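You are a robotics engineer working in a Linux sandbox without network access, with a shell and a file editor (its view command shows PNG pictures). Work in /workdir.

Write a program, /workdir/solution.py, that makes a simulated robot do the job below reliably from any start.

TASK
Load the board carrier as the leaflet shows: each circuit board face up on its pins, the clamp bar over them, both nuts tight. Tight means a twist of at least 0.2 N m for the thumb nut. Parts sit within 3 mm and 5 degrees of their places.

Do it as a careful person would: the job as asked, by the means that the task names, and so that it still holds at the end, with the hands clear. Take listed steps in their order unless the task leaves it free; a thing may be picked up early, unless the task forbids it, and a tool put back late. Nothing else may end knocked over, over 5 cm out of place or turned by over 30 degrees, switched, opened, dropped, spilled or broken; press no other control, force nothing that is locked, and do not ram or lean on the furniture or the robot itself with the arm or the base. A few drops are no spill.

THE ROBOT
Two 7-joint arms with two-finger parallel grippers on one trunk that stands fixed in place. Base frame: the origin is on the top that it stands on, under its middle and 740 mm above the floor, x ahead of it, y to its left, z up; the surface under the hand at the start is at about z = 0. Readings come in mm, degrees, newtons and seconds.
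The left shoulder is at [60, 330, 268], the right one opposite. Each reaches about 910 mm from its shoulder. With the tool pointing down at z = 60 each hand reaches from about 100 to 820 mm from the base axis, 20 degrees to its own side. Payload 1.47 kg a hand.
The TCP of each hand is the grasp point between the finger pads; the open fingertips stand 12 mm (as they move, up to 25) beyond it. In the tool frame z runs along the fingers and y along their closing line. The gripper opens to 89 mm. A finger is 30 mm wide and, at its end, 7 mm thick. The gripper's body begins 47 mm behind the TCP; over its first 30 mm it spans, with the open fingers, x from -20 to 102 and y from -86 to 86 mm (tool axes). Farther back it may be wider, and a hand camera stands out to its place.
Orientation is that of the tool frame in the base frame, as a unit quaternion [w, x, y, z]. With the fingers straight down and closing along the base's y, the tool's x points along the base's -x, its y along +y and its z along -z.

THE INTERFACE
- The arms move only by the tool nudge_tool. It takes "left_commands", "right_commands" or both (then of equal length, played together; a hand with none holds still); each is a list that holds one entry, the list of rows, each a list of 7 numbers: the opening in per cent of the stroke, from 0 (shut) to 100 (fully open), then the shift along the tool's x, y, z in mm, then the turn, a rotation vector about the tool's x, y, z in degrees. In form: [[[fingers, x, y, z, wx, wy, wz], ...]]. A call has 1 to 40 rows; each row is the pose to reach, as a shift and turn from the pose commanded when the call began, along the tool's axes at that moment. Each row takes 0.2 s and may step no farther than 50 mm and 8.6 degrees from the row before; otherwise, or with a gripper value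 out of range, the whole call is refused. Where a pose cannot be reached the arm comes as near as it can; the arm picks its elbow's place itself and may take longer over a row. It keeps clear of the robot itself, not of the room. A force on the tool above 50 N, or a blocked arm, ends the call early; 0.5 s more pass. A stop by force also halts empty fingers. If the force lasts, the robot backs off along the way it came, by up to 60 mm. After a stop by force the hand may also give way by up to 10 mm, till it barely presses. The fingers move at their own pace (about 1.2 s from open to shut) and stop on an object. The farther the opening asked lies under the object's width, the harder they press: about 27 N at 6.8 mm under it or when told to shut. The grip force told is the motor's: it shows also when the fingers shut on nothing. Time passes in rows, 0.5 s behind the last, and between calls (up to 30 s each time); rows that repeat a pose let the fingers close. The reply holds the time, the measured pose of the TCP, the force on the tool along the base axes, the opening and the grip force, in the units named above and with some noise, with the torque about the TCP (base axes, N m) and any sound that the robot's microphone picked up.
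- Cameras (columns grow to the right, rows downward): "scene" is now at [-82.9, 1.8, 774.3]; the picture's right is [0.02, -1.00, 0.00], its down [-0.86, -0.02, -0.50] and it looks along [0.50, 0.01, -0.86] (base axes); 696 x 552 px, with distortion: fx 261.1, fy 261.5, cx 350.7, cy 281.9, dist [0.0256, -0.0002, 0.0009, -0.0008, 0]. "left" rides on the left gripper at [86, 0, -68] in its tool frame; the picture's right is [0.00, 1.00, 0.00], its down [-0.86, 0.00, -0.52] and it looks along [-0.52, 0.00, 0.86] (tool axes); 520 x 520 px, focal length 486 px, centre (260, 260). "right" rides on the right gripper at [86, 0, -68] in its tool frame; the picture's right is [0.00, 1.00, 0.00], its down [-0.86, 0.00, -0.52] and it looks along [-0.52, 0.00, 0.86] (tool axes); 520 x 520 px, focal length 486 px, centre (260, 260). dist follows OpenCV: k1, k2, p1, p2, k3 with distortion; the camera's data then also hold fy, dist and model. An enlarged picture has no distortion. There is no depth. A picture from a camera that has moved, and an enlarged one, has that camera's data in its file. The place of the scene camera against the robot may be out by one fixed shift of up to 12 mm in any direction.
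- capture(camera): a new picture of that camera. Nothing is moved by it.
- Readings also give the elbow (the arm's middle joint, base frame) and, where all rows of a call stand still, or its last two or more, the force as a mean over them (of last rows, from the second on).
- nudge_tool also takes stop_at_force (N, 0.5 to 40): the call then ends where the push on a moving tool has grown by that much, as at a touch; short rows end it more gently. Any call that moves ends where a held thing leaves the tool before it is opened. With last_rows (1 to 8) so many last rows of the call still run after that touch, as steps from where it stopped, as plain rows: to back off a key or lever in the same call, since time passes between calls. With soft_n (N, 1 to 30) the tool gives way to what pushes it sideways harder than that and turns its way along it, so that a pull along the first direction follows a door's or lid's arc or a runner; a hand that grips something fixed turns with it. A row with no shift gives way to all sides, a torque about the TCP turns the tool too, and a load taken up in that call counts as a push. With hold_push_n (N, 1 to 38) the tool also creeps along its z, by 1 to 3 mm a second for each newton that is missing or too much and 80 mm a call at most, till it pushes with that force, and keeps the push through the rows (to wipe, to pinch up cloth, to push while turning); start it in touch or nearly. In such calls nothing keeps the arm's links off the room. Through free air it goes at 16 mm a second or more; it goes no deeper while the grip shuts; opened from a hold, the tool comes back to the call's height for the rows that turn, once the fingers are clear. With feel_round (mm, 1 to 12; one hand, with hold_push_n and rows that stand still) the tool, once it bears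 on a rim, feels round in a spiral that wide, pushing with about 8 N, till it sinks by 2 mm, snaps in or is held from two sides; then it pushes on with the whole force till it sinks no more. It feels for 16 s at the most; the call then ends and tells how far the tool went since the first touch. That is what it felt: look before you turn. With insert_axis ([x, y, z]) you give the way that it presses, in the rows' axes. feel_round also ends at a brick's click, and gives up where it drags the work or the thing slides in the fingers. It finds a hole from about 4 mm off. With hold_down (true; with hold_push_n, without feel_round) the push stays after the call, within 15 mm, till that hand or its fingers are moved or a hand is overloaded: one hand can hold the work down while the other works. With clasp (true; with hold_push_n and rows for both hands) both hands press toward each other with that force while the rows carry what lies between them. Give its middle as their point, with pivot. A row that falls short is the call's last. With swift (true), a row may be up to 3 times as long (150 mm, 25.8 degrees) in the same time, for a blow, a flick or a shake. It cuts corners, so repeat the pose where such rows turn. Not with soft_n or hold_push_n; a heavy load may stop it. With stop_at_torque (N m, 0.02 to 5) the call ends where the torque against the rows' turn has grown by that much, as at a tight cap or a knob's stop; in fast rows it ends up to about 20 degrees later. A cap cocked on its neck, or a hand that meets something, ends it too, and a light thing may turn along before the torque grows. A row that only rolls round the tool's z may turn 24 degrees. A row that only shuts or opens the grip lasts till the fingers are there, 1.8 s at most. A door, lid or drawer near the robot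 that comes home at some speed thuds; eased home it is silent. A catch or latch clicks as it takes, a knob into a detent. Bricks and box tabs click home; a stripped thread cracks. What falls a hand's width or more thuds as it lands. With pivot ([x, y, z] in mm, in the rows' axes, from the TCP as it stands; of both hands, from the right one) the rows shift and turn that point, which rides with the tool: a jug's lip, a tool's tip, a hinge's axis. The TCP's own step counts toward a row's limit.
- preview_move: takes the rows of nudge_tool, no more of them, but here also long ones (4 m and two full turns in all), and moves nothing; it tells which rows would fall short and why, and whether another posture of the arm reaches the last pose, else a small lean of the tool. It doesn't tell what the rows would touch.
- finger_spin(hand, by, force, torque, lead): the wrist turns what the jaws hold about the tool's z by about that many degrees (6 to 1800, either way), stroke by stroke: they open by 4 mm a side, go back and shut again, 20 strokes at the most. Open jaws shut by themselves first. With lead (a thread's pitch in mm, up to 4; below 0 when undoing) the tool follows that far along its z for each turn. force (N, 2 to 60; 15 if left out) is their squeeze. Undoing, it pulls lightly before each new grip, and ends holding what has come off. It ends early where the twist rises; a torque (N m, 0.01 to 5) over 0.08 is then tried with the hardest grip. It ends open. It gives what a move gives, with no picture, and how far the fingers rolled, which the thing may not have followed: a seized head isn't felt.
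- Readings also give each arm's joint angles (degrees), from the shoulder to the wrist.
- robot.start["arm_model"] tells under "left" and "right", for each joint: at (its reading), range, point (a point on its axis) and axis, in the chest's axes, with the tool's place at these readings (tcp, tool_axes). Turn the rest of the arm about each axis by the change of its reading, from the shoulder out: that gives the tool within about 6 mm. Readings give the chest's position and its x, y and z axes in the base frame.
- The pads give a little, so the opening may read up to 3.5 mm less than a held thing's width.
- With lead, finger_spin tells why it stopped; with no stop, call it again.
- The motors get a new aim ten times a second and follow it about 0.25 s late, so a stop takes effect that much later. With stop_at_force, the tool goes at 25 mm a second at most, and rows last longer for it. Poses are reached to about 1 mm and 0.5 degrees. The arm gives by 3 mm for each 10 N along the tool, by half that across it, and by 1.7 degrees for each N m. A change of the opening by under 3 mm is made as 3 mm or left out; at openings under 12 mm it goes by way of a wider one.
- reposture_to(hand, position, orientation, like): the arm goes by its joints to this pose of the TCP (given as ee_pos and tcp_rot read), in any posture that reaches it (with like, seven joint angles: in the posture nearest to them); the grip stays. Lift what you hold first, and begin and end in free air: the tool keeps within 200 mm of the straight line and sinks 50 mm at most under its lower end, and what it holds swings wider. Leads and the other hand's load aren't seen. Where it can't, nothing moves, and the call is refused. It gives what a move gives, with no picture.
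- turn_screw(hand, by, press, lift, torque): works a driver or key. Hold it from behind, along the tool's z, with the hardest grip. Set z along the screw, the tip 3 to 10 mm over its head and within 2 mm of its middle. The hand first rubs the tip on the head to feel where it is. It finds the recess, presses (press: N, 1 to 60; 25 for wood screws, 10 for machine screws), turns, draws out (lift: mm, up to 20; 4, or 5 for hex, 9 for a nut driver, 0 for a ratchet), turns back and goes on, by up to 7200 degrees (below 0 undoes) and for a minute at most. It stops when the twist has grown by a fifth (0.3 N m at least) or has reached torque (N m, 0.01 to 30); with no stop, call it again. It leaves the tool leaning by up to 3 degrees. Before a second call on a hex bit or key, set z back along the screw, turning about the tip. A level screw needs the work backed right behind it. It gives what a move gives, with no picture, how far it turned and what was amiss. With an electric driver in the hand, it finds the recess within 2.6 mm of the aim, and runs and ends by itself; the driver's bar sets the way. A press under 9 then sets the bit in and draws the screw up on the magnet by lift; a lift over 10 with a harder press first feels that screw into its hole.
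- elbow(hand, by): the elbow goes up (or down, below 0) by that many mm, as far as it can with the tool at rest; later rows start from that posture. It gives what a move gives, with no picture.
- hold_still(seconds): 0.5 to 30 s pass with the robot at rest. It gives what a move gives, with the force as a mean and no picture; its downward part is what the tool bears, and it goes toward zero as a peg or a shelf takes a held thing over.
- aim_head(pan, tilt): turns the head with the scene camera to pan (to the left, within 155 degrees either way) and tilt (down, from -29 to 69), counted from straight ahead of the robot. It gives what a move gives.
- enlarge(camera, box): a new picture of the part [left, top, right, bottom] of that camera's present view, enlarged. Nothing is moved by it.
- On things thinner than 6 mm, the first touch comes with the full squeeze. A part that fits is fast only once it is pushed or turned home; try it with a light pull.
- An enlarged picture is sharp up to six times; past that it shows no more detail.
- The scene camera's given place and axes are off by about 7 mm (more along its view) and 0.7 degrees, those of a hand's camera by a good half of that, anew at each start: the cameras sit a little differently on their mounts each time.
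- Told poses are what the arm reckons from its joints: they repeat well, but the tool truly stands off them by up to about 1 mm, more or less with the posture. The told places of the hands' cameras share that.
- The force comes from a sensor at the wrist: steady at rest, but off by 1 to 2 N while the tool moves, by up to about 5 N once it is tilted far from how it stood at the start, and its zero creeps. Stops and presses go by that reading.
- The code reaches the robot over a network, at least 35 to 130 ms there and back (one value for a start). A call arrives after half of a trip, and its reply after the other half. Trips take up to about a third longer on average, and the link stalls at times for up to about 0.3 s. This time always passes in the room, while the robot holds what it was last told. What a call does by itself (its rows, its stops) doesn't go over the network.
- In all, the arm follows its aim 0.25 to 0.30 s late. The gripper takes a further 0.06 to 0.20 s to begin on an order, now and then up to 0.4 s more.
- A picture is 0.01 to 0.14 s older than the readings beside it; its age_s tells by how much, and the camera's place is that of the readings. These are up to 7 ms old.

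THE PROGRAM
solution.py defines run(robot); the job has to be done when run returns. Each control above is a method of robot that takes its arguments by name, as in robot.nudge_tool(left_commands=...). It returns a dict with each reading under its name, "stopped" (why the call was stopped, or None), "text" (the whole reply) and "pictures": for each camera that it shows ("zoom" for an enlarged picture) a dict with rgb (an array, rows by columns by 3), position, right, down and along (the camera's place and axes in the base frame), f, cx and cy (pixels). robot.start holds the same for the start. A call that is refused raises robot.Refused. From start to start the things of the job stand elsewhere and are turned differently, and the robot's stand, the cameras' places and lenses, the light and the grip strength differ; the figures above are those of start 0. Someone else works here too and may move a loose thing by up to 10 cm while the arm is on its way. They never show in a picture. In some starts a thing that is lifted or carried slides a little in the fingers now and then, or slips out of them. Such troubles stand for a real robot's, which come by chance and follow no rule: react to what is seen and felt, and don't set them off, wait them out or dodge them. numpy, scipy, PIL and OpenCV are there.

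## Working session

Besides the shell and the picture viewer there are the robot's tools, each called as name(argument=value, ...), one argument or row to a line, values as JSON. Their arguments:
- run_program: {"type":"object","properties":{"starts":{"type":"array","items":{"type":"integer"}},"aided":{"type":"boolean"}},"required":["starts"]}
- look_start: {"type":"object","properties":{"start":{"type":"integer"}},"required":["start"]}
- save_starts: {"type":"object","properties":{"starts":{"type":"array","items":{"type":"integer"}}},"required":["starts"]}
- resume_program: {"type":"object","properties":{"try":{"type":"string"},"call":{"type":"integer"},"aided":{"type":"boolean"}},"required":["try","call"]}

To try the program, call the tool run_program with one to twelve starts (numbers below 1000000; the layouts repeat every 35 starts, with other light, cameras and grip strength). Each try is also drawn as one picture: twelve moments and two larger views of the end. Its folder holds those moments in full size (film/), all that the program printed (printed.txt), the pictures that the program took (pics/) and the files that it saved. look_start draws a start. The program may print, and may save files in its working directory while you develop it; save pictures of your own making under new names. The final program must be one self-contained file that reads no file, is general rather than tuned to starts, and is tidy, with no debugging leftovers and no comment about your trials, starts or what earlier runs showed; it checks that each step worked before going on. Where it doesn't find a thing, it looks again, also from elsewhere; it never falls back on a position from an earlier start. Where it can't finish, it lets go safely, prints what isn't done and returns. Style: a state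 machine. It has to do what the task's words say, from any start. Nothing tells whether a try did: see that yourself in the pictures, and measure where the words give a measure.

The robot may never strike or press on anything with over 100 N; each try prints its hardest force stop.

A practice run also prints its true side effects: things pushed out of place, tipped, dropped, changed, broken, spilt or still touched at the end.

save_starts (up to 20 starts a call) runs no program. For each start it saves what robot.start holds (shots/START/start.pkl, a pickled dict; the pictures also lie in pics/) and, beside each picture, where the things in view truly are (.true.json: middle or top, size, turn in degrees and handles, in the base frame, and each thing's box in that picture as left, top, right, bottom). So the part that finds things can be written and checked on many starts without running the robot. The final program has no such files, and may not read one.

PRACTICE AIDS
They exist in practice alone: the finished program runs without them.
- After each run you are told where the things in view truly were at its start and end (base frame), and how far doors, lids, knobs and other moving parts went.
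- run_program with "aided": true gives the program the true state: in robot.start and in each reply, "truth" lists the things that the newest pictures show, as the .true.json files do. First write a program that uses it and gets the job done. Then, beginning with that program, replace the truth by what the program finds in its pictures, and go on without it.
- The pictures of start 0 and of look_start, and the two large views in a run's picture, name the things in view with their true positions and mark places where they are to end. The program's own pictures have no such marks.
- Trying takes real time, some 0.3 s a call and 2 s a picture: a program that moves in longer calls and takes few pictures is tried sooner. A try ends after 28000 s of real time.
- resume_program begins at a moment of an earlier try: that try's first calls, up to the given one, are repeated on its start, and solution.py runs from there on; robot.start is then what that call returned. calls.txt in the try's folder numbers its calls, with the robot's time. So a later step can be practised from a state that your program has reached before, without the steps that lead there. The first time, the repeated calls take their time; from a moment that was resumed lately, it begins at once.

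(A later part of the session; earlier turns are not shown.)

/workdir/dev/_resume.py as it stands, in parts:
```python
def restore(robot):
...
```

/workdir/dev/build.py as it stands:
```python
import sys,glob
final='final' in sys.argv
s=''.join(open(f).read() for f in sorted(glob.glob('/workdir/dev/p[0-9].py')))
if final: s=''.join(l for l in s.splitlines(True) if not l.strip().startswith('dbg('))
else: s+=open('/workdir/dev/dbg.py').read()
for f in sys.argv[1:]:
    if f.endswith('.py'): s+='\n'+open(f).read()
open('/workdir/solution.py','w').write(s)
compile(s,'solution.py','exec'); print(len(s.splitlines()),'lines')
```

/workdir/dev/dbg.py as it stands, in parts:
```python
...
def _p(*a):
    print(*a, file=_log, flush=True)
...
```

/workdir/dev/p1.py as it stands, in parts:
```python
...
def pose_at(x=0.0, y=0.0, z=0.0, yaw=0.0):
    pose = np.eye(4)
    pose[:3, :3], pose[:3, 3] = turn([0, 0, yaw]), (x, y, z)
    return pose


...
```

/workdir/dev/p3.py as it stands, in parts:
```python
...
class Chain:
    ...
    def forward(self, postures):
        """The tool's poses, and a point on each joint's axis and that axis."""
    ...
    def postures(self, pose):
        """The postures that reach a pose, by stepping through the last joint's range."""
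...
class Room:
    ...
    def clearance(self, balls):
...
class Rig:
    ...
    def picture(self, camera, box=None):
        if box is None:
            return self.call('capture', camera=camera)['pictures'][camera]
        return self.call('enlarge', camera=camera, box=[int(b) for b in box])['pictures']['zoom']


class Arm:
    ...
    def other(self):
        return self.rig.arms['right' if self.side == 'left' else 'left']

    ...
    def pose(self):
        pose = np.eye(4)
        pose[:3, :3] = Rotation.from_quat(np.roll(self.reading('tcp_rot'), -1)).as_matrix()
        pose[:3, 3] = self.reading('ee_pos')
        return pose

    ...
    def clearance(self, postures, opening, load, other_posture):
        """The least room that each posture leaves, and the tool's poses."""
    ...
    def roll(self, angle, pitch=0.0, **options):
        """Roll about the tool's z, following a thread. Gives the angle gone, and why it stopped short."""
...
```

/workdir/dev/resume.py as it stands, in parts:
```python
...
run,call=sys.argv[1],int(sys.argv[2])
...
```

View /workdir/runs/016_start37/film.png

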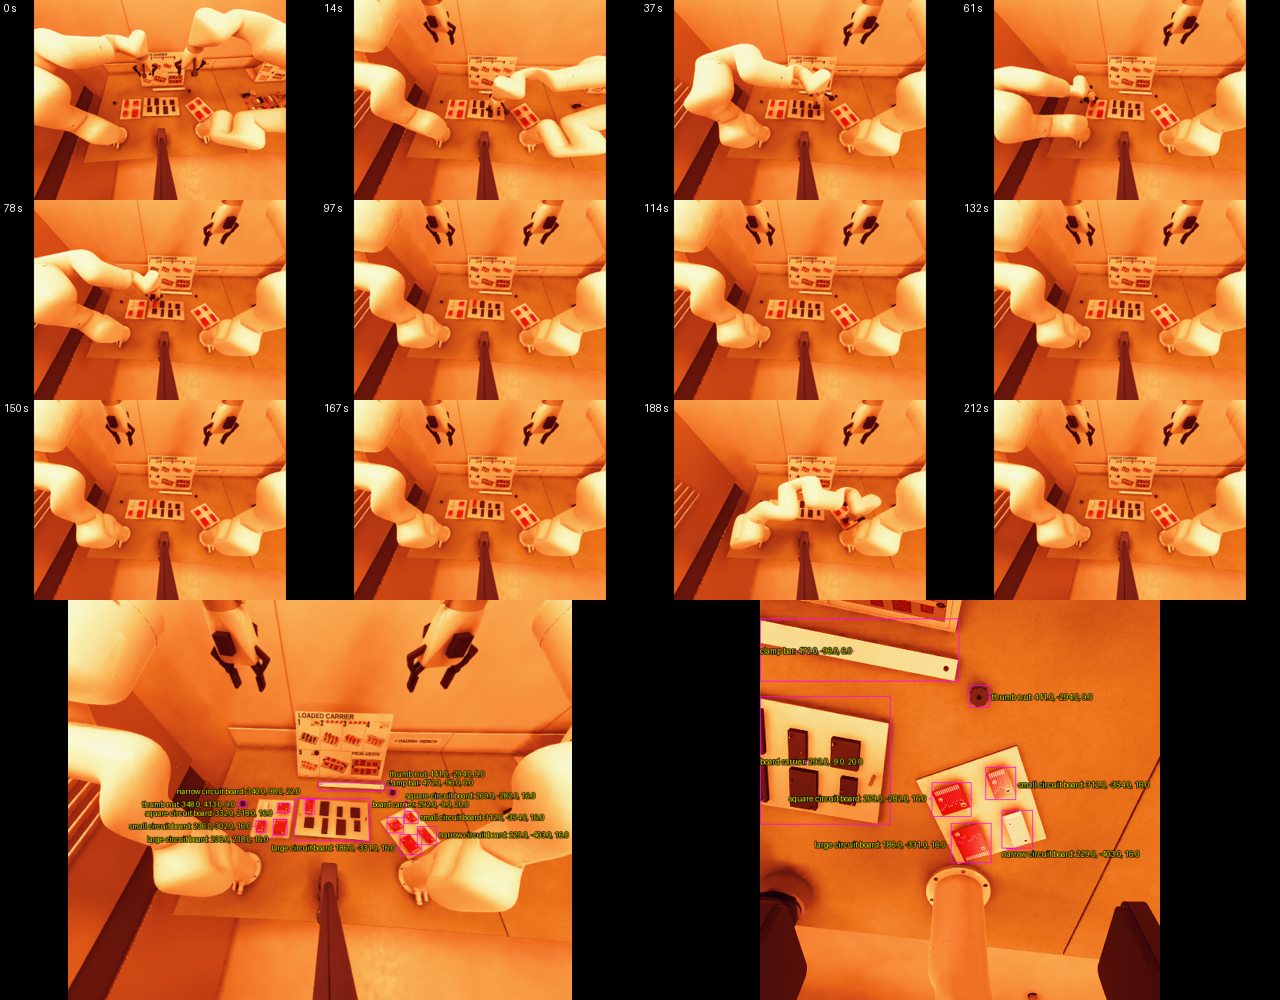

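```bash
cd /workdir; cat > dev/x4.py <<'E'
def run(robot):
    job,state=restore(robot); rig=job.rig; arm=job.arm; other=arm.other
    def prev(tag):
        r=robot.preview_move(left_commands=[[[76,0,0,z,0,0,0] for z in range(3,70,3)]]); 
        post=arm.chain.postures(arm.pose@pose_at(z=30)); q=post[np.abs(post-arm.posture).sum(1).argmin()]
        _p(tag,other.posture,arm.clearance(q[None],68,arm.load,other.posture)[0],r['text'][:400])
    prev('parked')
    cv2.imwrite('s.png',rig.picture('scene',[380,200,640,420])['rgb'][...,::-1].copy())
    for q in ([30,0,-20,75,0,105,0],[0,0,10,75,0,105,0],[-40,0,50,75,0,105,0],[-70,0,80,75,0,105,0],[110,0,-100,75,0,105,0]):
        q=np.array(q,float); pose=other.chain.forward(q[None])[0][0]
        try:
            rig.call('reposture_to',hand=other.side,position=pose[:3,3].tolist(),like=q.tolist(),orientation=np.roll(Rotation.from_matrix(pose[:3,:3]).as_quat(),1).tolist())
        except Setback as e: _p(e)
        prev(str(q))
E
python dev/resume.py 016_start37 54; python dev/build.py dev/_resume.py dev/x4.py; sed -n 50,58p runs/016_start37/calls.txt
```

```text
1556 lines
50 78.0 s capture
51 79.9 s nudge_tool
52 82.2 s reposture_to
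53 83.3 s hold_still
54 83.3 s capture
55 84.1 s nudge_tool
56 85.3 s nudge_tool
57 88.2 s reposture_to
58 88.3 s capture
```

resume_program(
  try="runs/016_start37",
  call=54,
)

```text
start 37: the program ran to its end; ended at 87 s after 12 calls; force stops 0; side effects: none; picture: runs/017_start37/film.png
truly, at the start (base frame, mm): board carrier middle [292.0, -9.0, 20.0], turned -92.0 degrees; narrow circuit board middle [332.0, 302.0, 16.0], turned -90.0 degrees; large circuit board middle [186.0, -331.0, 16.0], turned -59.0 degrees; small circuit board middle [236.0, 302.0, 16.0], turned -90.0 degrees; square circuit board middle [332.0, 218.0, 16.0], turned -90.0 degrees; square circuit board middle [269.0, -282.0, 16.0], turned 121.0 degrees; narrow circuit board middle [229.0, -403.0, 16.0], turned 121.0 degrees; large circuit board middle [236.0, 218.0, 16.0], turned 90.0 degrees; small circuit board middle [312.0, -354.0, 16.0], turned 121.0 degrees; clamp bar middle [472.0, -96.0, 6.0], turned 89.0 degrees; thumb nut middle [348.0, 413.0, 9.0], turned 153.0 degrees; thumb nut middle [441.0, -294.0, 9.0], turned 113.0 degrees; leaflet middle [615.0, -39.0, 133.0], turned -91.0 degrees; board rest middle [284.0, 260.0, 8.0], turned -90.0 degrees; board rest middle [249.0, -343.0, 8.0], turned -59.0 degrees
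truly, at the end (base frame, mm): board carrier middle [292.0, -9.0, 20.0], turned -92.0 degrees; large circuit board middle [186.0, -331.0, 16.0], turned -59.0 degrees; square circuit board middle [269.0, -282.0, 16.0], turned 121.0 degrees; narrow circuit board middle [229.0, -403.0, 16.0], turned 121.0 degrees; small circuit board middle [312.0, -354.0, 16.0], turned 121.0 degrees; clamp bar middle [472.0, -96.0, 6.0], turned 89.0 degrees; thumb nut middle [441.0, -294.0, 9.0], turned 113.0 degrees; board rest middle [249.0, -343.0, 8.0], turned -59.0 degrees
```

```bash
cd /workdir; ls; cat runs/017_start37/log.txt | cut -c1-400 | tail -60
```

```text
dev
m0.png
m1.png
m2.png
pics
runs
shots
solution.py
start0
tab.py
v.png
v2.png
parked [ 59.6   0.1 -49.7  74.9   0.  105.1   0.1] [22.2] left hand would fall short: row 4, 5, 6, 7, 8, 9, 10, 11, 12, 13, 14, 15, 16, 17, 18, 19, 20, 21, 22, 23 (row 4: the arm would meet the robot's body; short by 5.0 mm and 0.0 degrees; no clear posture reaches the last pose from here; it does with the tool turned by [-15.0, 4.0, 0.0] degrees about the base axes)
[ 30.   0. -20.  75.   0. 105.   0.] [ 59.6   0.1 -49.7  74.9   0.  105.1   0.1] [22.2] left hand would fall short: row 4, 5, 6, 7, 8, 9, 10, 11, 12, 13, 14, 15, 16, 17, 18, 19, 20, 21, 22, 23 (row 4: the arm would meet the robot's body; short by 5.0 mm and 0.0 degrees; no clear posture reaches the last pose from here; it does with the tool turned by [-15.0, 4.0, 0.0] degrees about the base axes)
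reposture_to was refused: it found no way there; nothing moved
[  0.   0.  10.  75.   0. 105.   0.] [ 59.6   0.1 -49.7  74.9   0.  105.1   0.1] [22.2] left hand would fall short: row 4, 5, 6, 7, 8, 9, 10, 11, 12, 13, 14, 15, 16, 17, 18, 19, 20, 21, 22, 23 (row 4: the arm would meet the robot's body; short by 5.0 mm and 0.0 degrees; no clear posture reaches the last pose from here; it does with the tool turned by [-15.0, 4.0, 0.0] degrees about the base axes)
reposture_to was refused: it found no way there; nothing moved
[-40.   0.  50.  75.   0. 105.   0.] [ 59.6   0.1 -49.7  74.9   0.  105.1   0.1] [22.2] left hand would fall short: row 4, 5, 6, 7, 8, 9, 10, 11, 12, 13, 14, 15, 16, 17, 18, 19, 20, 21, 22, 23 (row 4: the arm would meet the robot's body; short by 5.0 mm and 0.0 degrees; no clear posture reaches the last pose from here; it does with the tool turned by [-15.0, 4.0, 0.0] degrees about the base axes)
reposture_to was refused: it found no way there; nothing moved
[-70.   0.  80.  75.   0. 105.   0.] [ 59.6   0.1 -49.7  74.9   0.  105.1   0.1] [22.2] left hand would fall short: row 4, 5, 6, 7, 8, 9, 10, 11, 12, 13, 14, 15, 16, 17, 18, 19, 20, 21, 22, 23 (row 4: the arm would meet the robot's body; short by 5.0 mm and 0.0 degrees; no clear posture reaches the last pose from here; it does with the tool turned by [-15.0, 4.0, 0.0] degrees about the base axes)
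[ 110.    0. -100.   75.    0.  105.    0.] [ 59.6   0.1 -49.7  74.9   0.  105.1   0.1] [22.2] left hand would fall short: row 4, 5, 6, 7, 8, 9, 10, 11, 12, 13, 14, 15, 16, 17, 18, 19, 20, 21, 22, 23 (row 4: the arm would meet the robot's body; short by 5.0 mm and 0.0 degrees; no clear posture reaches the last pose from here; it does with the tool turned by [-15.0, 4.0, 0.0] degrees about the base
```

```bash
cd /workdir; wc dev/p*.py; cat dev/p1.py dev/p3.py
```

```text
  204  1040  7707 dev/p1.py
  265  1738 13645 dev/p2.py
  367  2185 18364 dev/p3.py
  613  3214 29567 dev/p4.py
 1449  8177 69283 total
"""Load the board carrier: eight circuit boards on their pins, the clamp bar, two thumb nuts.

Things are found by matching edge models to the pictures. The scene camera gives the overview;
the hand cameras, calibrated on the carrier, guide each grasp and each fit. Arm postures are
planned against a sphere model of the robot, the leaflet and the cabinet beside the bench.
Lengths are in mm, angles in degrees, and poses are 4 x 4 matrices.
"""
from copy import copy
from dataclasses import dataclass
from enum import Enum, auto
from itertools import product

import cv2
import numpy as np
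from scipy.ndimage import map_coordinates, maximum_filter
from scipy.optimize import linear_sum_assignment
from scipy.spatial.transform import Rotation


# ---------------------------------------------------------------- poses

def turn(vector):
    """The rotation matrix of a rotation vector."""
    return cv2.Rodrigues(np.radians(np.asarray(vector, float)))[0]


def pose_at(x=0.0, y=0.0, z=0.0, yaw=0.0):
    pose = np.eye(4)
    pose[:3, :3], pose[:3, 3] = turn([0, 0, yaw]), (x, y, z)
    return pose


def turned(vector):
    pose = np.eye(4)
    pose[:3, :3] = turn(vector)
    return pose


def inverse(pose):
    return np.linalg.inv(pose)


def carry(pose, points):
    return np.asarray(points, float) @ pose[:3, :3].T + pose[:3, 3]


def as_step(pose):
    """Shift and rotation vector of a pose."""
    return np.r_[pose[:3, 3], Rotation.from_matrix(pose[:3, :3]).as_rotvec(degrees=True)]


def stepped(pose, step):
    """The pose shifted, and turned about its own origin, along the base axes."""
    moved = pose.copy()
    moved[:3, 3] += step[:3]
    moved[:3, :3] = turn(step[3:]) @ pose[:3, :3]
    return moved


def raised(pose, by):
    return pose_at(z=by) @ pose


def yaw_of(pose):
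    return float(np.degrees(np.arctan2(pose[1, 0], pose[0, 0])))


def tilt_of(pose):
    return float(np.degrees(np.arccos(np.clip(abs(pose[2, 2]), 0, 1))))


def level(pose, z):
    return pose_at(pose[0, 3], pose[1, 3], z, yaw_of(pose))


def apart(a, b):
    """The distance between two poses, seen from above."""
    return float(np.linalg.norm(a[:2, 3] - b[:2, 3]))


def wrap(angle):
    return (angle + 180.0) % 360.0 - 180.0


FINGERS_DOWN = turned([0, 180, 0])


# ---------------------------------------------------------------- the things of the job

PLATE_TOP, PAD_TOP, PIN_TOP, STUD_TOP, STUD_OFFSET = 11.0, 21.0, 29.5, 41.0, 146.0
REST_TOP, BOARD_THICK, BAR_THICK, NUT_TALL = 15.0, 1.6, 12.0, 18.0
BENCH_WIDE, BENCH_NEAR, BENCH_FAR = 1150.0, 60.0, 750.0
LEAFLET_WIDE, LEAFLET_LONG, LEAFLET_DEEP, LEAFLET_TALL, LEAFLET_RISE = 420.0, 305.0, 195.0, 267.0, 60.0
BOARD_SIZES = {'narrow': (34, 72), 'large': (50, 72), 'small': (34, 50), 'square': (50, 50)}

# The leaflet's steps 2 and 3: kind of board, middle of its pad on the carrier, and the side of its
# rest (1 on the left, -1 on the right).
PADS = [('narrow', -109, 43, 1), ('large', -39, 43, -1), ('small', 31, 32, 1), ('square', 101, 32, 1),
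        ('square', -101, -32, -1), ('narrow', -31, -43, -1), ('large', 39, -43, 1), ('small', 109, -32, -1)]

# An edge sample is a row: place, outward direction, +1 if the outside is brighter, height of the
# side wall under it, colour channel, widest search that can't mistake it, least contrast.
GREEN, REDNESS, RED = range(3)
PLACE, OUTWARD, SIGN, WALL, CHANNEL, LIMIT, CONTRAST = slice(0, 3), slice(3, 5), 5, 6, 7, 8, 9


def edges(points, outward, z, sign, channel, wall=0.0, limit=99.0, contrast=8.0):
    rows = np.zeros((len(points), 10))
    rows[:, :2], rows[:, 2], rows[:, OUTWARD] = points, z, outward
    rows[:, SIGN:] = sign, wall, channel, limit, contrast
    return rows


def rectangle(middle, size, spacing, **look):
    rows = []
    for outward in np.array([(1, 0), (-1, 0), (0, 1), (0, -1)]):
        along = np.abs(outward[::-1])
        length = float(along @ size)
        steps = np.linspace(-1, 1, max(3, int(length / spacing))) * (length / 2 - 2.5)
        points = np.add(middle, outward * size / 2) + steps[:, None] * along
        rows.append(edges(points, outward, **look))
    return np.vstack(rows)


def circle(middle, radius, count, **look):
    angles = np.arange(count) * 2 * np.pi / count
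    outward = np.c_[np.cos(angles), np.sin(angles)]
    return edges(middle + radius * outward, outward, **look)


def placed(rows, pose):
    rows = rows.copy()
    rows[:, PLACE] = carry(pose, rows[:, PLACE])
    rows[:, OUTWARD] = rows[:, OUTWARD] @ pose[:2, :2].T
    return rows


def board_edges(wide, long):
    """Outline, the rings round the two holes and the row of contacts."""
    gold = dict(z=0, sign=1, channel=REDNESS)
    count = int((wide - 8) / 3.2)
    pitch = (wide - 8.15) / count
    row = np.c_[(np.arange(count) - (count - 1) / 2) * pitch + 0.2, np.full(count, -long / 2)]
    return np.vstack([
        rectangle((0, 0.15), (wide, long - 0.3), 3.5, z=0, sign=-1, channel=REDNESS, wall=2.0),
        circle((9.4 - wide / 2, long / 2 - 8.75), 4.45, 16, **gold),
        circle((wide / 2 - 8.95, 19.05 - long / 2), 3.5, 14, **gold),
        edges(row + (0, 9.95), (0, 1), **gold),
        edges(row + (0, 2.05), (0, -1), limit=1.3, **gold),
        edges(row + (0.3 * pitch, 6), (1, 0), limit=0.9, **gold),
        edges(row + (-0.3 * pitch, 6), (-1, 0), limit=0.9, **gold)])


@dataclass
class Shape:
    """A thing's edge model. Its frame lies in the middle of its top."""
    edges: np.ndarray
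    size: tuple = (0, 0, 0)
    period: float = 360.0       # it looks the same after this turn; 0 if round
    grain: float = 1.5          # mm a pixel at which it is searched for

    def corners(self, margin=0.0):
        x, y, z = self.size
        return np.array([(i * (x / 2 + margin), j * (y / 2 + margin), -k * z)
                         for i in (-1, 1) for j in (-1, 1) for k in (0, 1)])


SHAPES = {kind: Shape(board_edges(*size), (*size, BOARD_THICK))
          for kind, size in BOARD_SIZES.items()}
SHAPES['bar'] = Shape(np.vstack(
    [rectangle((0, 0), (320, 28), 4, z=0, sign=-1, channel=GREEN)]
    + [circle((x, 0), 3.5, 16, z=0, sign=1, channel=GREEN) for x in (-STUD_OFFSET, STUD_OFFSET)]),
    (320, 28, BAR_THICK), period=180, grain=2.5)
SHAPES['nut'] = Shape(np.vstack([
    circle((0, 0), 13.6, 40, z=0, sign=1, channel=RED, wall=12),
    circle((0, 0), 3.3, 20, z=0, sign=1, channel=RED, limit=1.3, contrast=3)]),
    (27, 27, NUT_TALL), period=0, grain=2.0)
LEAFLET = Shape(rectangle((0, LEAFLET_LONG / 2), (LEAFLET_WIDE, LEAFLET_LONG), 8,
                          z=0, sign=-1, channel=GREEN), (LEAFLET_WIDE, LEAFLET_LONG, 0))
BAR_SEAT = pose_at(z=PAD_TOP + BOARD_THICK + BAR_THICK - PLATE_TOP)


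def pad_seat(index):
    """Where a board belongs, in the carrier's frame (the middle of the plate's top)."""
    _, x, y, _ = PADS[index]
    return pose_at(x, y + np.sign(y), PAD_TOP + BOARD_THICK - PLATE_TOP, 0 if y > 0 else 180)


def nut_seat(side):
    return pose_at(side * STUD_OFFSET, 0, NUT_TALL) @ BAR_SEAT


def carrier_shape(loaded=(), barred=False):
    """The carrier as it looks with boards on these pads."""
    rows = [rectangle((0, 0), (318.8, 182.8), 12, z=-1.1, sign=-1, channel=GREEN)]
    for index, (kind, x, y, _) in enumerate(PADS):
        wide, long = BOARD_SIZES[kind]
        if index in loaded:
            rows.append(placed(SHAPES[kind].edges[::3], pad_seat(index)))
        else:
            rows.append(rectangle((x, y), (wide - 8, long - 2), 3.5, z=PAD_TOP - PLATE_TOP,
                                  sign=1, channel=GREEN, wall=PAD_TOP - PLATE_TOP))
    rows = np.vstack(rows)
    return Shape(rows[np.abs(rows[:, 1]) > 22] if barred else rows, (320, 184, PLATE_TOP), grain=3.0)


# ---------------------------------------------------------------- the arms and the room

PARKED = np.array([70.0, 0.0, -60.0, 75.0, 0.0, 105.0, 0.0])
STROKE = 89.0
LEAST_ROOM = 6.0
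ROLL_LIMIT = 155.0


class Setback(Exception):
    """A step didn't work."""


def tip_reach(opening):
    """How far the fingertips stand beyond the TCP."""
    return float(np.interp(opening, [0, 27, 34, 41, 50, 58, 67, 89],
                           [24.2, 25.0, 24.6, 24.1, 22.7, 21.3, 19.4, 12.3]))


def spins(axis, angles):
    return Rotation.from_rotvec(np.outer(angles, axis), degrees=True).as_matrix()


def times(matrices, vectors):
    return np.einsum('...ij,...j->...i', matrices, vectors)


class Chain:
    """The kinematics of an arm, for many postures at once."""

    def __init__(self, model, chest):
        self.range = np.array(model['range'], float)
        self.points = np.array(model['point'], float) + chest
        self.axes = np.array([axis / np.linalg.norm(axis) for axis in np.array(model['axis'], float)])
        self.tool = np.eye(4)
        self.tool[:3, :3], self.tool[:3, 3] = np.transpose(model['tool_axes']), model['tcp'] + chest
        self.tool, self.points, self.axes = (a[0] for a in self.forward(-np.array([model['at']])))
        self.signs = np.sign(self.axes[np.arange(7), [2, 1, 2, 1, 2, 1, 2]])

    def forward(self, postures):
        """The tool's poses, and a point on each joint's axis and that axis."""
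        frames, points, axes = np.tile(np.eye(4), (len(postures), 1, 1)), [], []
        for axis, point, angles in zip(self.axes, self.points, postures.T):
            points.append(frames[:, :3, :3] @ point + frames[:, :3, 3])
            axes.append(frames[:, :3, :3] @ axis)
            link = np.tile(np.eye(4), (len(postures), 1, 1))
            link[:, :3, :3] = spins(axis, angles)
            link[:, :3, 3] = point - link[:, :3, :3] @ point
            frames = frames @ link
        return frames @ self.tool, np.stack(points, 1), np.stack(axes, 1)

    def postures(self, pose):
        """The postures that reach a pose, by stepping through the last joint's range."""
        y_axis, z_axis = np.eye(3)[1:]
        shoulder, elbow, wrist, flange = self.points[[0, 3, 4, 6]]
        upper, fore = shoulder - elbow, wrist - elbow
        last = np.arange(-156.0, 157.0, 2.0)
        hand = pose @ inverse(self.tool)
        link = hand[:3, :3] @ spins(self.axes[6], -last)
        span = times(link.transpose(0, 2, 1), shoulder - carry(hand, flange)) - (wrist - flange)
        cosine = (upper @ upper + fore @ fore - np.sum(span ** 2, 1)) / (
            2 * np.linalg.norm(upper) * np.linalg.norm(fore))
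        bend = np.degrees(np.arctan2(upper[0], upper[2]) - np.arctan2(fore[0], fore[2])
                          - np.arccos(np.clip(cosine, -1, 1))) % 360
        folded = spins(y_axis, -bend) @ upper - fore
        sine = -span[:, 1] / (folded[:, 0] + 1e-9)
        roll = np.degrees(np.arcsin(np.clip(sine, -1, 1)))
        rolled = times(spins(z_axis, -roll), folded)
        pitch = wrap(np.degrees(np.arctan2(rolled[:, 0], rolled[:, 2]) - np.arctan2(span[:, 0], span[:, 2])))
        arm = link @ (spins(y_axis, bend) @ spins(z_axis, roll) @ spins(y_axis, pitch)).transpose(0, 2, 1)
        found = np.vstack([np.c_[
            np.degrees(np.arctan2(side * arm[:, 1, 2], side * arm[:, 0, 2])),
            side * np.degrees(np.arccos(np.clip(arm[:, 2, 2], -1, 1))),
            np.degrees(np.arctan2(side * arm[:, 2, 1], -side * arm[:, 2, 0])),
            bend, roll, pitch, last * self.signs[6]] * self.signs for side in (1, -1)])
        inside = np.all((found > self.range[:, 0] + 8) & (found < self.range[:, 1] - 8), axis=1)
        return found[inside & np.tile((np.abs(cosine) < 0.97) & (np.abs(sine) < 0.9), 2)]


def gaps(balls, others):
    """For each set of balls (x, y, z, radius), its least distance from the others."""
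    offsets = balls[..., :, None, :3] - others[..., None, :, :3]
    distances = np.sqrt(np.einsum('...i,...i->...', offsets, offsets))
    return (distances - balls[..., :, None, 3] - others[..., None, :, 3]).min(axis=(-1, -2))


class Room:
    """What the arms must keep off: the cabinet, the back wall, the leaflet and the head's post."""
    POST = np.array([(0, 0, 20, 54), (0, 0, 60, 45), (-40, 0, 100, 30), (-80, 0, 105, 35), (-110, 0, 774, 100)]
                    + [(x, y, 97, 12) for x in (10, 28, 45, 62) for y in (-15, 15)]
                    + [(22 - z / 4, 0, z, 26) for z in range(125, 700, 40)], float)

    def __init__(self):
        self.cabinet, self.leaflet, self.pan = 480.0, None, 3.0

    def post(self, pan):
        """Balls round the post, which turns with the head."""
        return np.c_[carry(pose_at(yaw=pan), self.POST[:, :3]), self.POST[:, 3]]

    def clearance(self, balls):
        places, radii = balls[..., :3], balls[..., 3]
        distance = np.minimum(self.cabinet - places[..., 1], BENCH_FAR - places[..., 0])
        if self.leaflet is not None:
            face = carry(inverse(self.leaflet), places)
            behind = carry(inverse(level(self.leaflet, 0)), places)[..., 1] - LEAFLET_DEEP
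            off = np.maximum.reduce([face[..., 2], behind, places[..., 2] - LEAFLET_TALL])
            beside = np.abs(face[..., 0]) - LEAFLET_WIDE / 2
            distance = np.minimum(distance, np.hypot(np.maximum(off, 0), np.maximum(beside, 0)))
        return np.minimum((distance - radii).min(axis=-1), gaps(balls, self.post(self.pan)))


@dataclass
class Plan:
    cost: float
    posture: np.ndarray


class Rig:
    """The robot, with its newest readings."""

    def __init__(self, robot):
        self.robot, self.readings, self.room = robot, robot.start, Room()
        self.arms = {side: Arm(self, side) for side in ('left', 'right')}

    def call(self, control, **arguments):
        try:
            reply = getattr(self.robot, control)(**arguments)
        except self.robot.Refused as refusal:
            raise Setback(f'{control} was refused: {refusal}') from refusal
        if 'left_ee_pos' in reply:
            self.readings = reply
        return reply

    def picture(self, camera, box=None):
        if box is None:
            return self.call('capture', camera=camera)['pictures'][camera]
        return self.call('enlarge', camera=camera, box=[int(b) for b in box])['pictures']['zoom']


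class Arm:
    """One arm with its gripper and its camera."""

    def __init__(self, rig, side):
        self.rig, self.side, self.out = rig, side, 1 if side == 'left' else -1
        self.chain = Chain(rig.readings['arm_model'][side], np.array(rig.readings['chest position']))
        self.fingers, self.aim = 100.0, self.pose   # as last commanded
        self.base = pose_at(*self.chain.points[0, :2])
        self.mount = np.eye(4)          # the camera's mounting error
        self.load = np.zeros((0, 4))    # balls round what is held, in the tool's frame

    def reading(self, name):
        return np.array(self.rig.readings[f'{self.side}_{name}'], float)

    @property
    def other(self):
        return self.rig.arms['right' if self.side == 'left' else 'left']

    @property
    def posture(self):
        return self.reading('joint angles')

    @property
    def opening(self):
        return float(self.reading('opening'))

    @property
    def pose(self):
        pose = np.eye(4)
        pose[:3, :3] = Rotation.from_quat(np.roll(self.reading('tcp_rot'), -1)).as_matrix()
        pose[:3, 3] = self.reading('ee_pos')
        return pose

    def body(self, postures, opening, load):
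        """The tool's poses, and balls round the arm's trunk end, its middle, the hand and the fingers."""
        tools, points, axes = self.chain.forward(np.atleast_2d(postures))
        shoulder, top, elbow, wrist = (points[:, i] for i in (1, 2, 3, 4))
        plate, housing, cuff = (self.out * d * axes[:, i] for i, d in ((1, -75), (3, 78), (5, 68)))
        upper, fore = top - shoulder, axes[:, 4] * -self.out

        def on_arm(*pairs):
            return np.stack([np.c_[place, np.full(len(place), radius)] for place, radius in pairs], 1)

        def on_tool(*groups):
            balls = np.vstack(groups)
            places = balls[:, :3] @ tools[:, :3, :3].transpose(0, 2, 1) + tools[:, None, :3, 3]
            return np.concatenate([places, np.broadcast_to(balls[:, 3:], (*places.shape[:2], 1))], -1)

        trunk = on_arm(*[(shoulder - (0, 0, down), 60) for down in (0, 60, 120, 180, 240)],
                       *[(shoulder + plate + t * upper, 58) for t in (0, 0.22, 0.44)],
                       *[(shoulder + t * upper, 50) for t in (0.55, 0.78)])
        middle = on_arm((top, 50), (elbow, 52), (elbow + housing, 62),
                        ((elbow + housing + wrist - 240 * fore) / 2, 55),
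                        *[(wrist - back * fore, 46) for back in (0, 130, 190, 250)],
                        (wrist + cuff, 46), (wrist + 0.8 * cuff - 70 * fore, 40))
        finger, knuckle = opening / 2 + 6, 40 + 0.3 * opening
        hand = on_tool([(0, s * knuckle, -62, 20) for s in (-1, 1)], [(3, s * 25, -75, 32) for s in (-1, 1)],
                       [(0, s * 16, -120, 38) for s in (-1, 1)], [(90, 0, -72, 26), (55, 0, -105, 16)],
                       [(0, 0, -168, 42), (0, -55, -162, 14), (0, 0, -210, 45), (0, 0, -250, 45)])
        fingers = on_tool([(x, s * finger, z, 12) for s in (-1, 1) for x in (-7, 7) for z in (12, -8)],
                          [(0, s * (finger + 3), -28, 19) for s in (-1, 1)], load)
        return tools, trunk, middle, hand, fingers

    def balls(self, posture):
        return np.vstack([group[0] for group in self.body(posture, self.opening, self.load)[1:]])

    def clearance(self, postures, opening, load, other_posture):
        """The least room that each posture leaves, and the tool's poses."""
        tools, trunk, middle, hand, fingers = self.body(postures, opening, load)
        high, end = np.concatenate([middle, hand], 1), np.concatenate([hand, fingers], 1)
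        moving = np.concatenate([trunk[:, 5:], middle, end], 1)
        return np.minimum.reduce([
            self.rig.room.clearance(moving), gaps(end, trunk), gaps(moving, self.other.balls(other_posture)),
            2 * ((high[..., 2] - high[..., 3]).min(axis=1) - STUD_TOP)]), tools

    def options(self, pose, opening, load):
        """The postures that reach a pose while the other arm is parked, and what each costs."""
        postures = self.chain.postures(pose)
        if not len(postures):
            return postures, np.zeros(0)
        room, _ = self.clearance(postures, opening, load, PARKED)
        beyond = np.maximum(np.abs(postures[:, [0, 2, 3, 6]]) - (120, 100, 164, 125), 0) / (20, 20, 5, 20)
        cost = (postures[:, 4] / 30) ** 2 + (np.maximum(50 - room, 0) / 14) ** 2 + (beyond ** 2).sum(axis=1)
        return postures, np.where(room > LEAST_ROOM, cost, np.inf)

    def plan(self, poses, opening, load=np.zeros((0, 4)), near=None):
        """The best posture for the first pose from which the others are in easy reach, or None."""
        first, cost = self.options(poses[0], opening, load)
        weights = np.array([0.2, 1, 0.2, 1, 2, 1, 0.0])
        for pose in poses[1:]:
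            postures, more = self.options(pose, opening, load)
            if not len(first) or not len(postures):
                return None
            changes = np.abs(first[:, None] - postures) @ weights
            cost = cost + more[changes.argmin(axis=1)] + (np.maximum(changes.min(axis=1) - 40, 0) / 10) ** 2
        if not np.isfinite(cost).any():
            return None
        change = np.abs(first - (self.posture if near is None else near))
        best = np.argmin(cost / len(poses) + change[:, :3].sum(axis=1) / 150)
        return Plan(float(cost[best] / len(poses)), first[best])

    def way_cost(self, postures):
        """What a way through these postures costs; infinite if it isn't clear."""
        path = np.vstack([np.linspace(a, b, int(np.abs(b - a).max() / 4) + 3)
                          for a, b in zip(postures, postures[1:])])
        room, tools = self.clearance(path, self.opening, self.load, self.other.posture)
        heights = tools[:, 2, 3]
        if room.min() < min(LEAST_ROOM, room[0] - 1) or heights.min() < min(heights[0], heights[-1]) - 5:
            return np.inf
        rise = heights.max() - max(heights[0], heights[-1]) if len(self.load) else 0
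        return len(postures) + (max(min(35, room[0], room[-1]) - room.min(), 0) / 8) ** 2 + rise / 20

    def stop_off(self, posture, pull, height):
        """A posture like this one, with the tool at a height and drawn toward the open middle."""
        pose = self.chain.forward(posture[None])[0][0]
        pose[:2, 3] += pull * ((350, 60 * self.out) - pose[:2, 3])
        pose[2, 3] = height
        postures, cost = self.options(pose, self.opening, self.load)
        if not np.isfinite(cost).any():
            return posture
        return postures[np.argmin(cost + np.abs(postures - posture).sum(axis=1) / 25)]

    def route(self, goal):
        """The postures by which to get to the goal."""
        start = self.posture
        if self.way_cost([start, goal]) < 3:
            return [goal]
        ends = self.chain.forward(np.array([start, goal]))[0][:, 2, 3]
        ways = [[goal]]
        for shares in ([0.5], [0.3, 0.7], [0.05, 0.5, 0.95]):
            ways += [[self.stop_off(start + t * (goal - start), pull, np.interp(t, (0, 1), ends) + lift)
                      for t in shares] + [goal] for pull in (0, 0.3, 0.7) for lift in (5, 60, 180)]
            costs = [self.way_cost([start] + way) for way in ways]
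            if min(costs) < len(shares) + 5:
                break
        if not np.isfinite(min(costs)):
            raise Setback(f'the {self.side} arm has no clear way')
        return ways[int(np.argmin(costs))]

    def go(self, goal):
        """Go by the joints to a posture."""
        for posture in self.route(goal):
            pose = self.chain.forward(posture[None])[0][0]
            reply = self.rig.call(
                'reposture_to', hand=self.side, position=pose[:3, 3].tolist(), like=posture.tolist(),
                orientation=np.roll(Rotation.from_matrix(pose[:3, :3]).as_quat(), 1).tolist())
            dbg('go', self, posture, pose, reply)
            self.aim = self.pose if reply['stopped'] else pose
            if reply['stopped']:
                raise Setback(f'the {self.side} arm was stopped: {reply["stopped"]}')

    def park(self):
        parked = self.chain.forward(PARKED[None])[0][0]
        if np.abs(self.pose - parked).max() > 20 or np.abs(self.posture - PARKED)[3:].max() > 10:
            self.go(PARKED)

    def travel(self, plan):
        """Make way with the other arm and go to a planned posture."""
        self.other.park()
        self.go(plan.posture)
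        reply = self.rig.call('hold_still', seconds=0.5)
        dbg('move', self, self.aim, reply)

    def nudge(self, steps, **options):
        rows = [[self.fingers, *map(float, step)] for step in steps]
        return self.rig.call('nudge_tool', **{f'{self.side}_commands': [rows]}, **options)

    def move(self, target, pace=20.0, **options):
        """Go straight to a pose nearby, `pace` mm a row. Gives why it stopped short, or None."""
        start = self.aim
        step = as_step(inverse(start) @ target)
        count = int(np.clip(np.ceil(max(np.linalg.norm(step[:3]) / pace, np.linalg.norm(step[3:]) / 6)), 1, 38))
        reply = self.nudge(np.outer([*np.arange(1, count + 1) / count, 1], step), **options)
        dbg('move', self, target, reply)
        self.aim = target
        if reply['stopped']:
            share = step[:3] @ (inverse(start) @ self.pose)[:3, 3] / max(step[:3] @ step[:3], 1e-6)
            self.aim = start @ stepped(np.eye(4), np.clip(share, 0, 1) * step)
        if np.linalg.norm(self.aim[:3, 3] - self.pose[:3, 3]) > 3:
            self.aim = self.pose
        return reply['stopped']

    def glide(self, target, pace=20.0):
        """Go straight to a pose nearby through free air."""
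        stopped = self.move(target, pace)
        if stopped or np.linalg.norm(self.pose[:3, 3] - target[:3, 3]) > 6:
            raise Setback(f'the {self.side} hand fell short: {stopped}')

    def rise(self, height):
        """Go straight up to a height."""
        if self.aim[2, 3] < height - 1:
            self.glide(raised(self.aim, height - self.aim[2, 3]))

    def free_roll(self, sense, opening, posture):
        """How far the hand can roll about its z from a posture: clockwise for 1, back for -1."""
        angles = np.arange(0.0, 2 * ROLL_LIMIT, 5)
        postures = posture - np.outer(angles, np.eye(7)[6]) * self.out * sense
        room, _ = self.clearance(postures, opening, self.load[:0], PARKED)
        free = (room > LEAST_ROOM) & (-self.out * sense * postures[:, 6] <= ROLL_LIMIT)
        return float(angles[np.argmin(np.r_[free[1:], False])])

    def roll(self, angle, pitch=0.0, **options):
        """Roll about the tool's z, following a thread. Gives the angle gone, and why it stopped short."""
        count, wrist = int(np.ceil(abs(angle) / 24)), self.posture[6]
        shares = [*np.arange(1, count + 1) / count, 1, 1]
        reply = self.nudge(np.outer(shares, [0, 0, pitch * angle / 360, 0, 0, angle]), **options)
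        if reply['stopped']:
            roughly = self.out * (wrist - self.posture[6])
            angle = roughly + wrap(yaw_of(inverse(self.aim) @ self.pose) - roughly)
        self.aim = self.aim @ pose_at(z=pitch * angle / 360, yaw=angle)
        dbg('roll', self, angle, reply)
        return angle, reply['stopped']

    def set_opening(self, opening):
        self.fingers = float(np.clip(opening / STROKE * 100, 0, 100))
        reply = self.nudge(np.zeros((3, 6)))
        dbg('grip', self, opening, reply)

    def look(self):
        """A view of the hand's camera, without the fingers."""
        view = View(self.rig.picture(self.side), self.mount)
        inner, tip = self.opening / 2 - 0.5, tip_reach(self.opening) + 2
        for side in (-1, 1):
            view.hide(carry(self.pose, [(x, side * (inner + y), z) for x in (-17, 17) for y, z in (
                (0, tip), (10, tip), (17, tip - 14), (22, -20), (0, -20))]))
        dbg('view', self.side, view)
        return view
```

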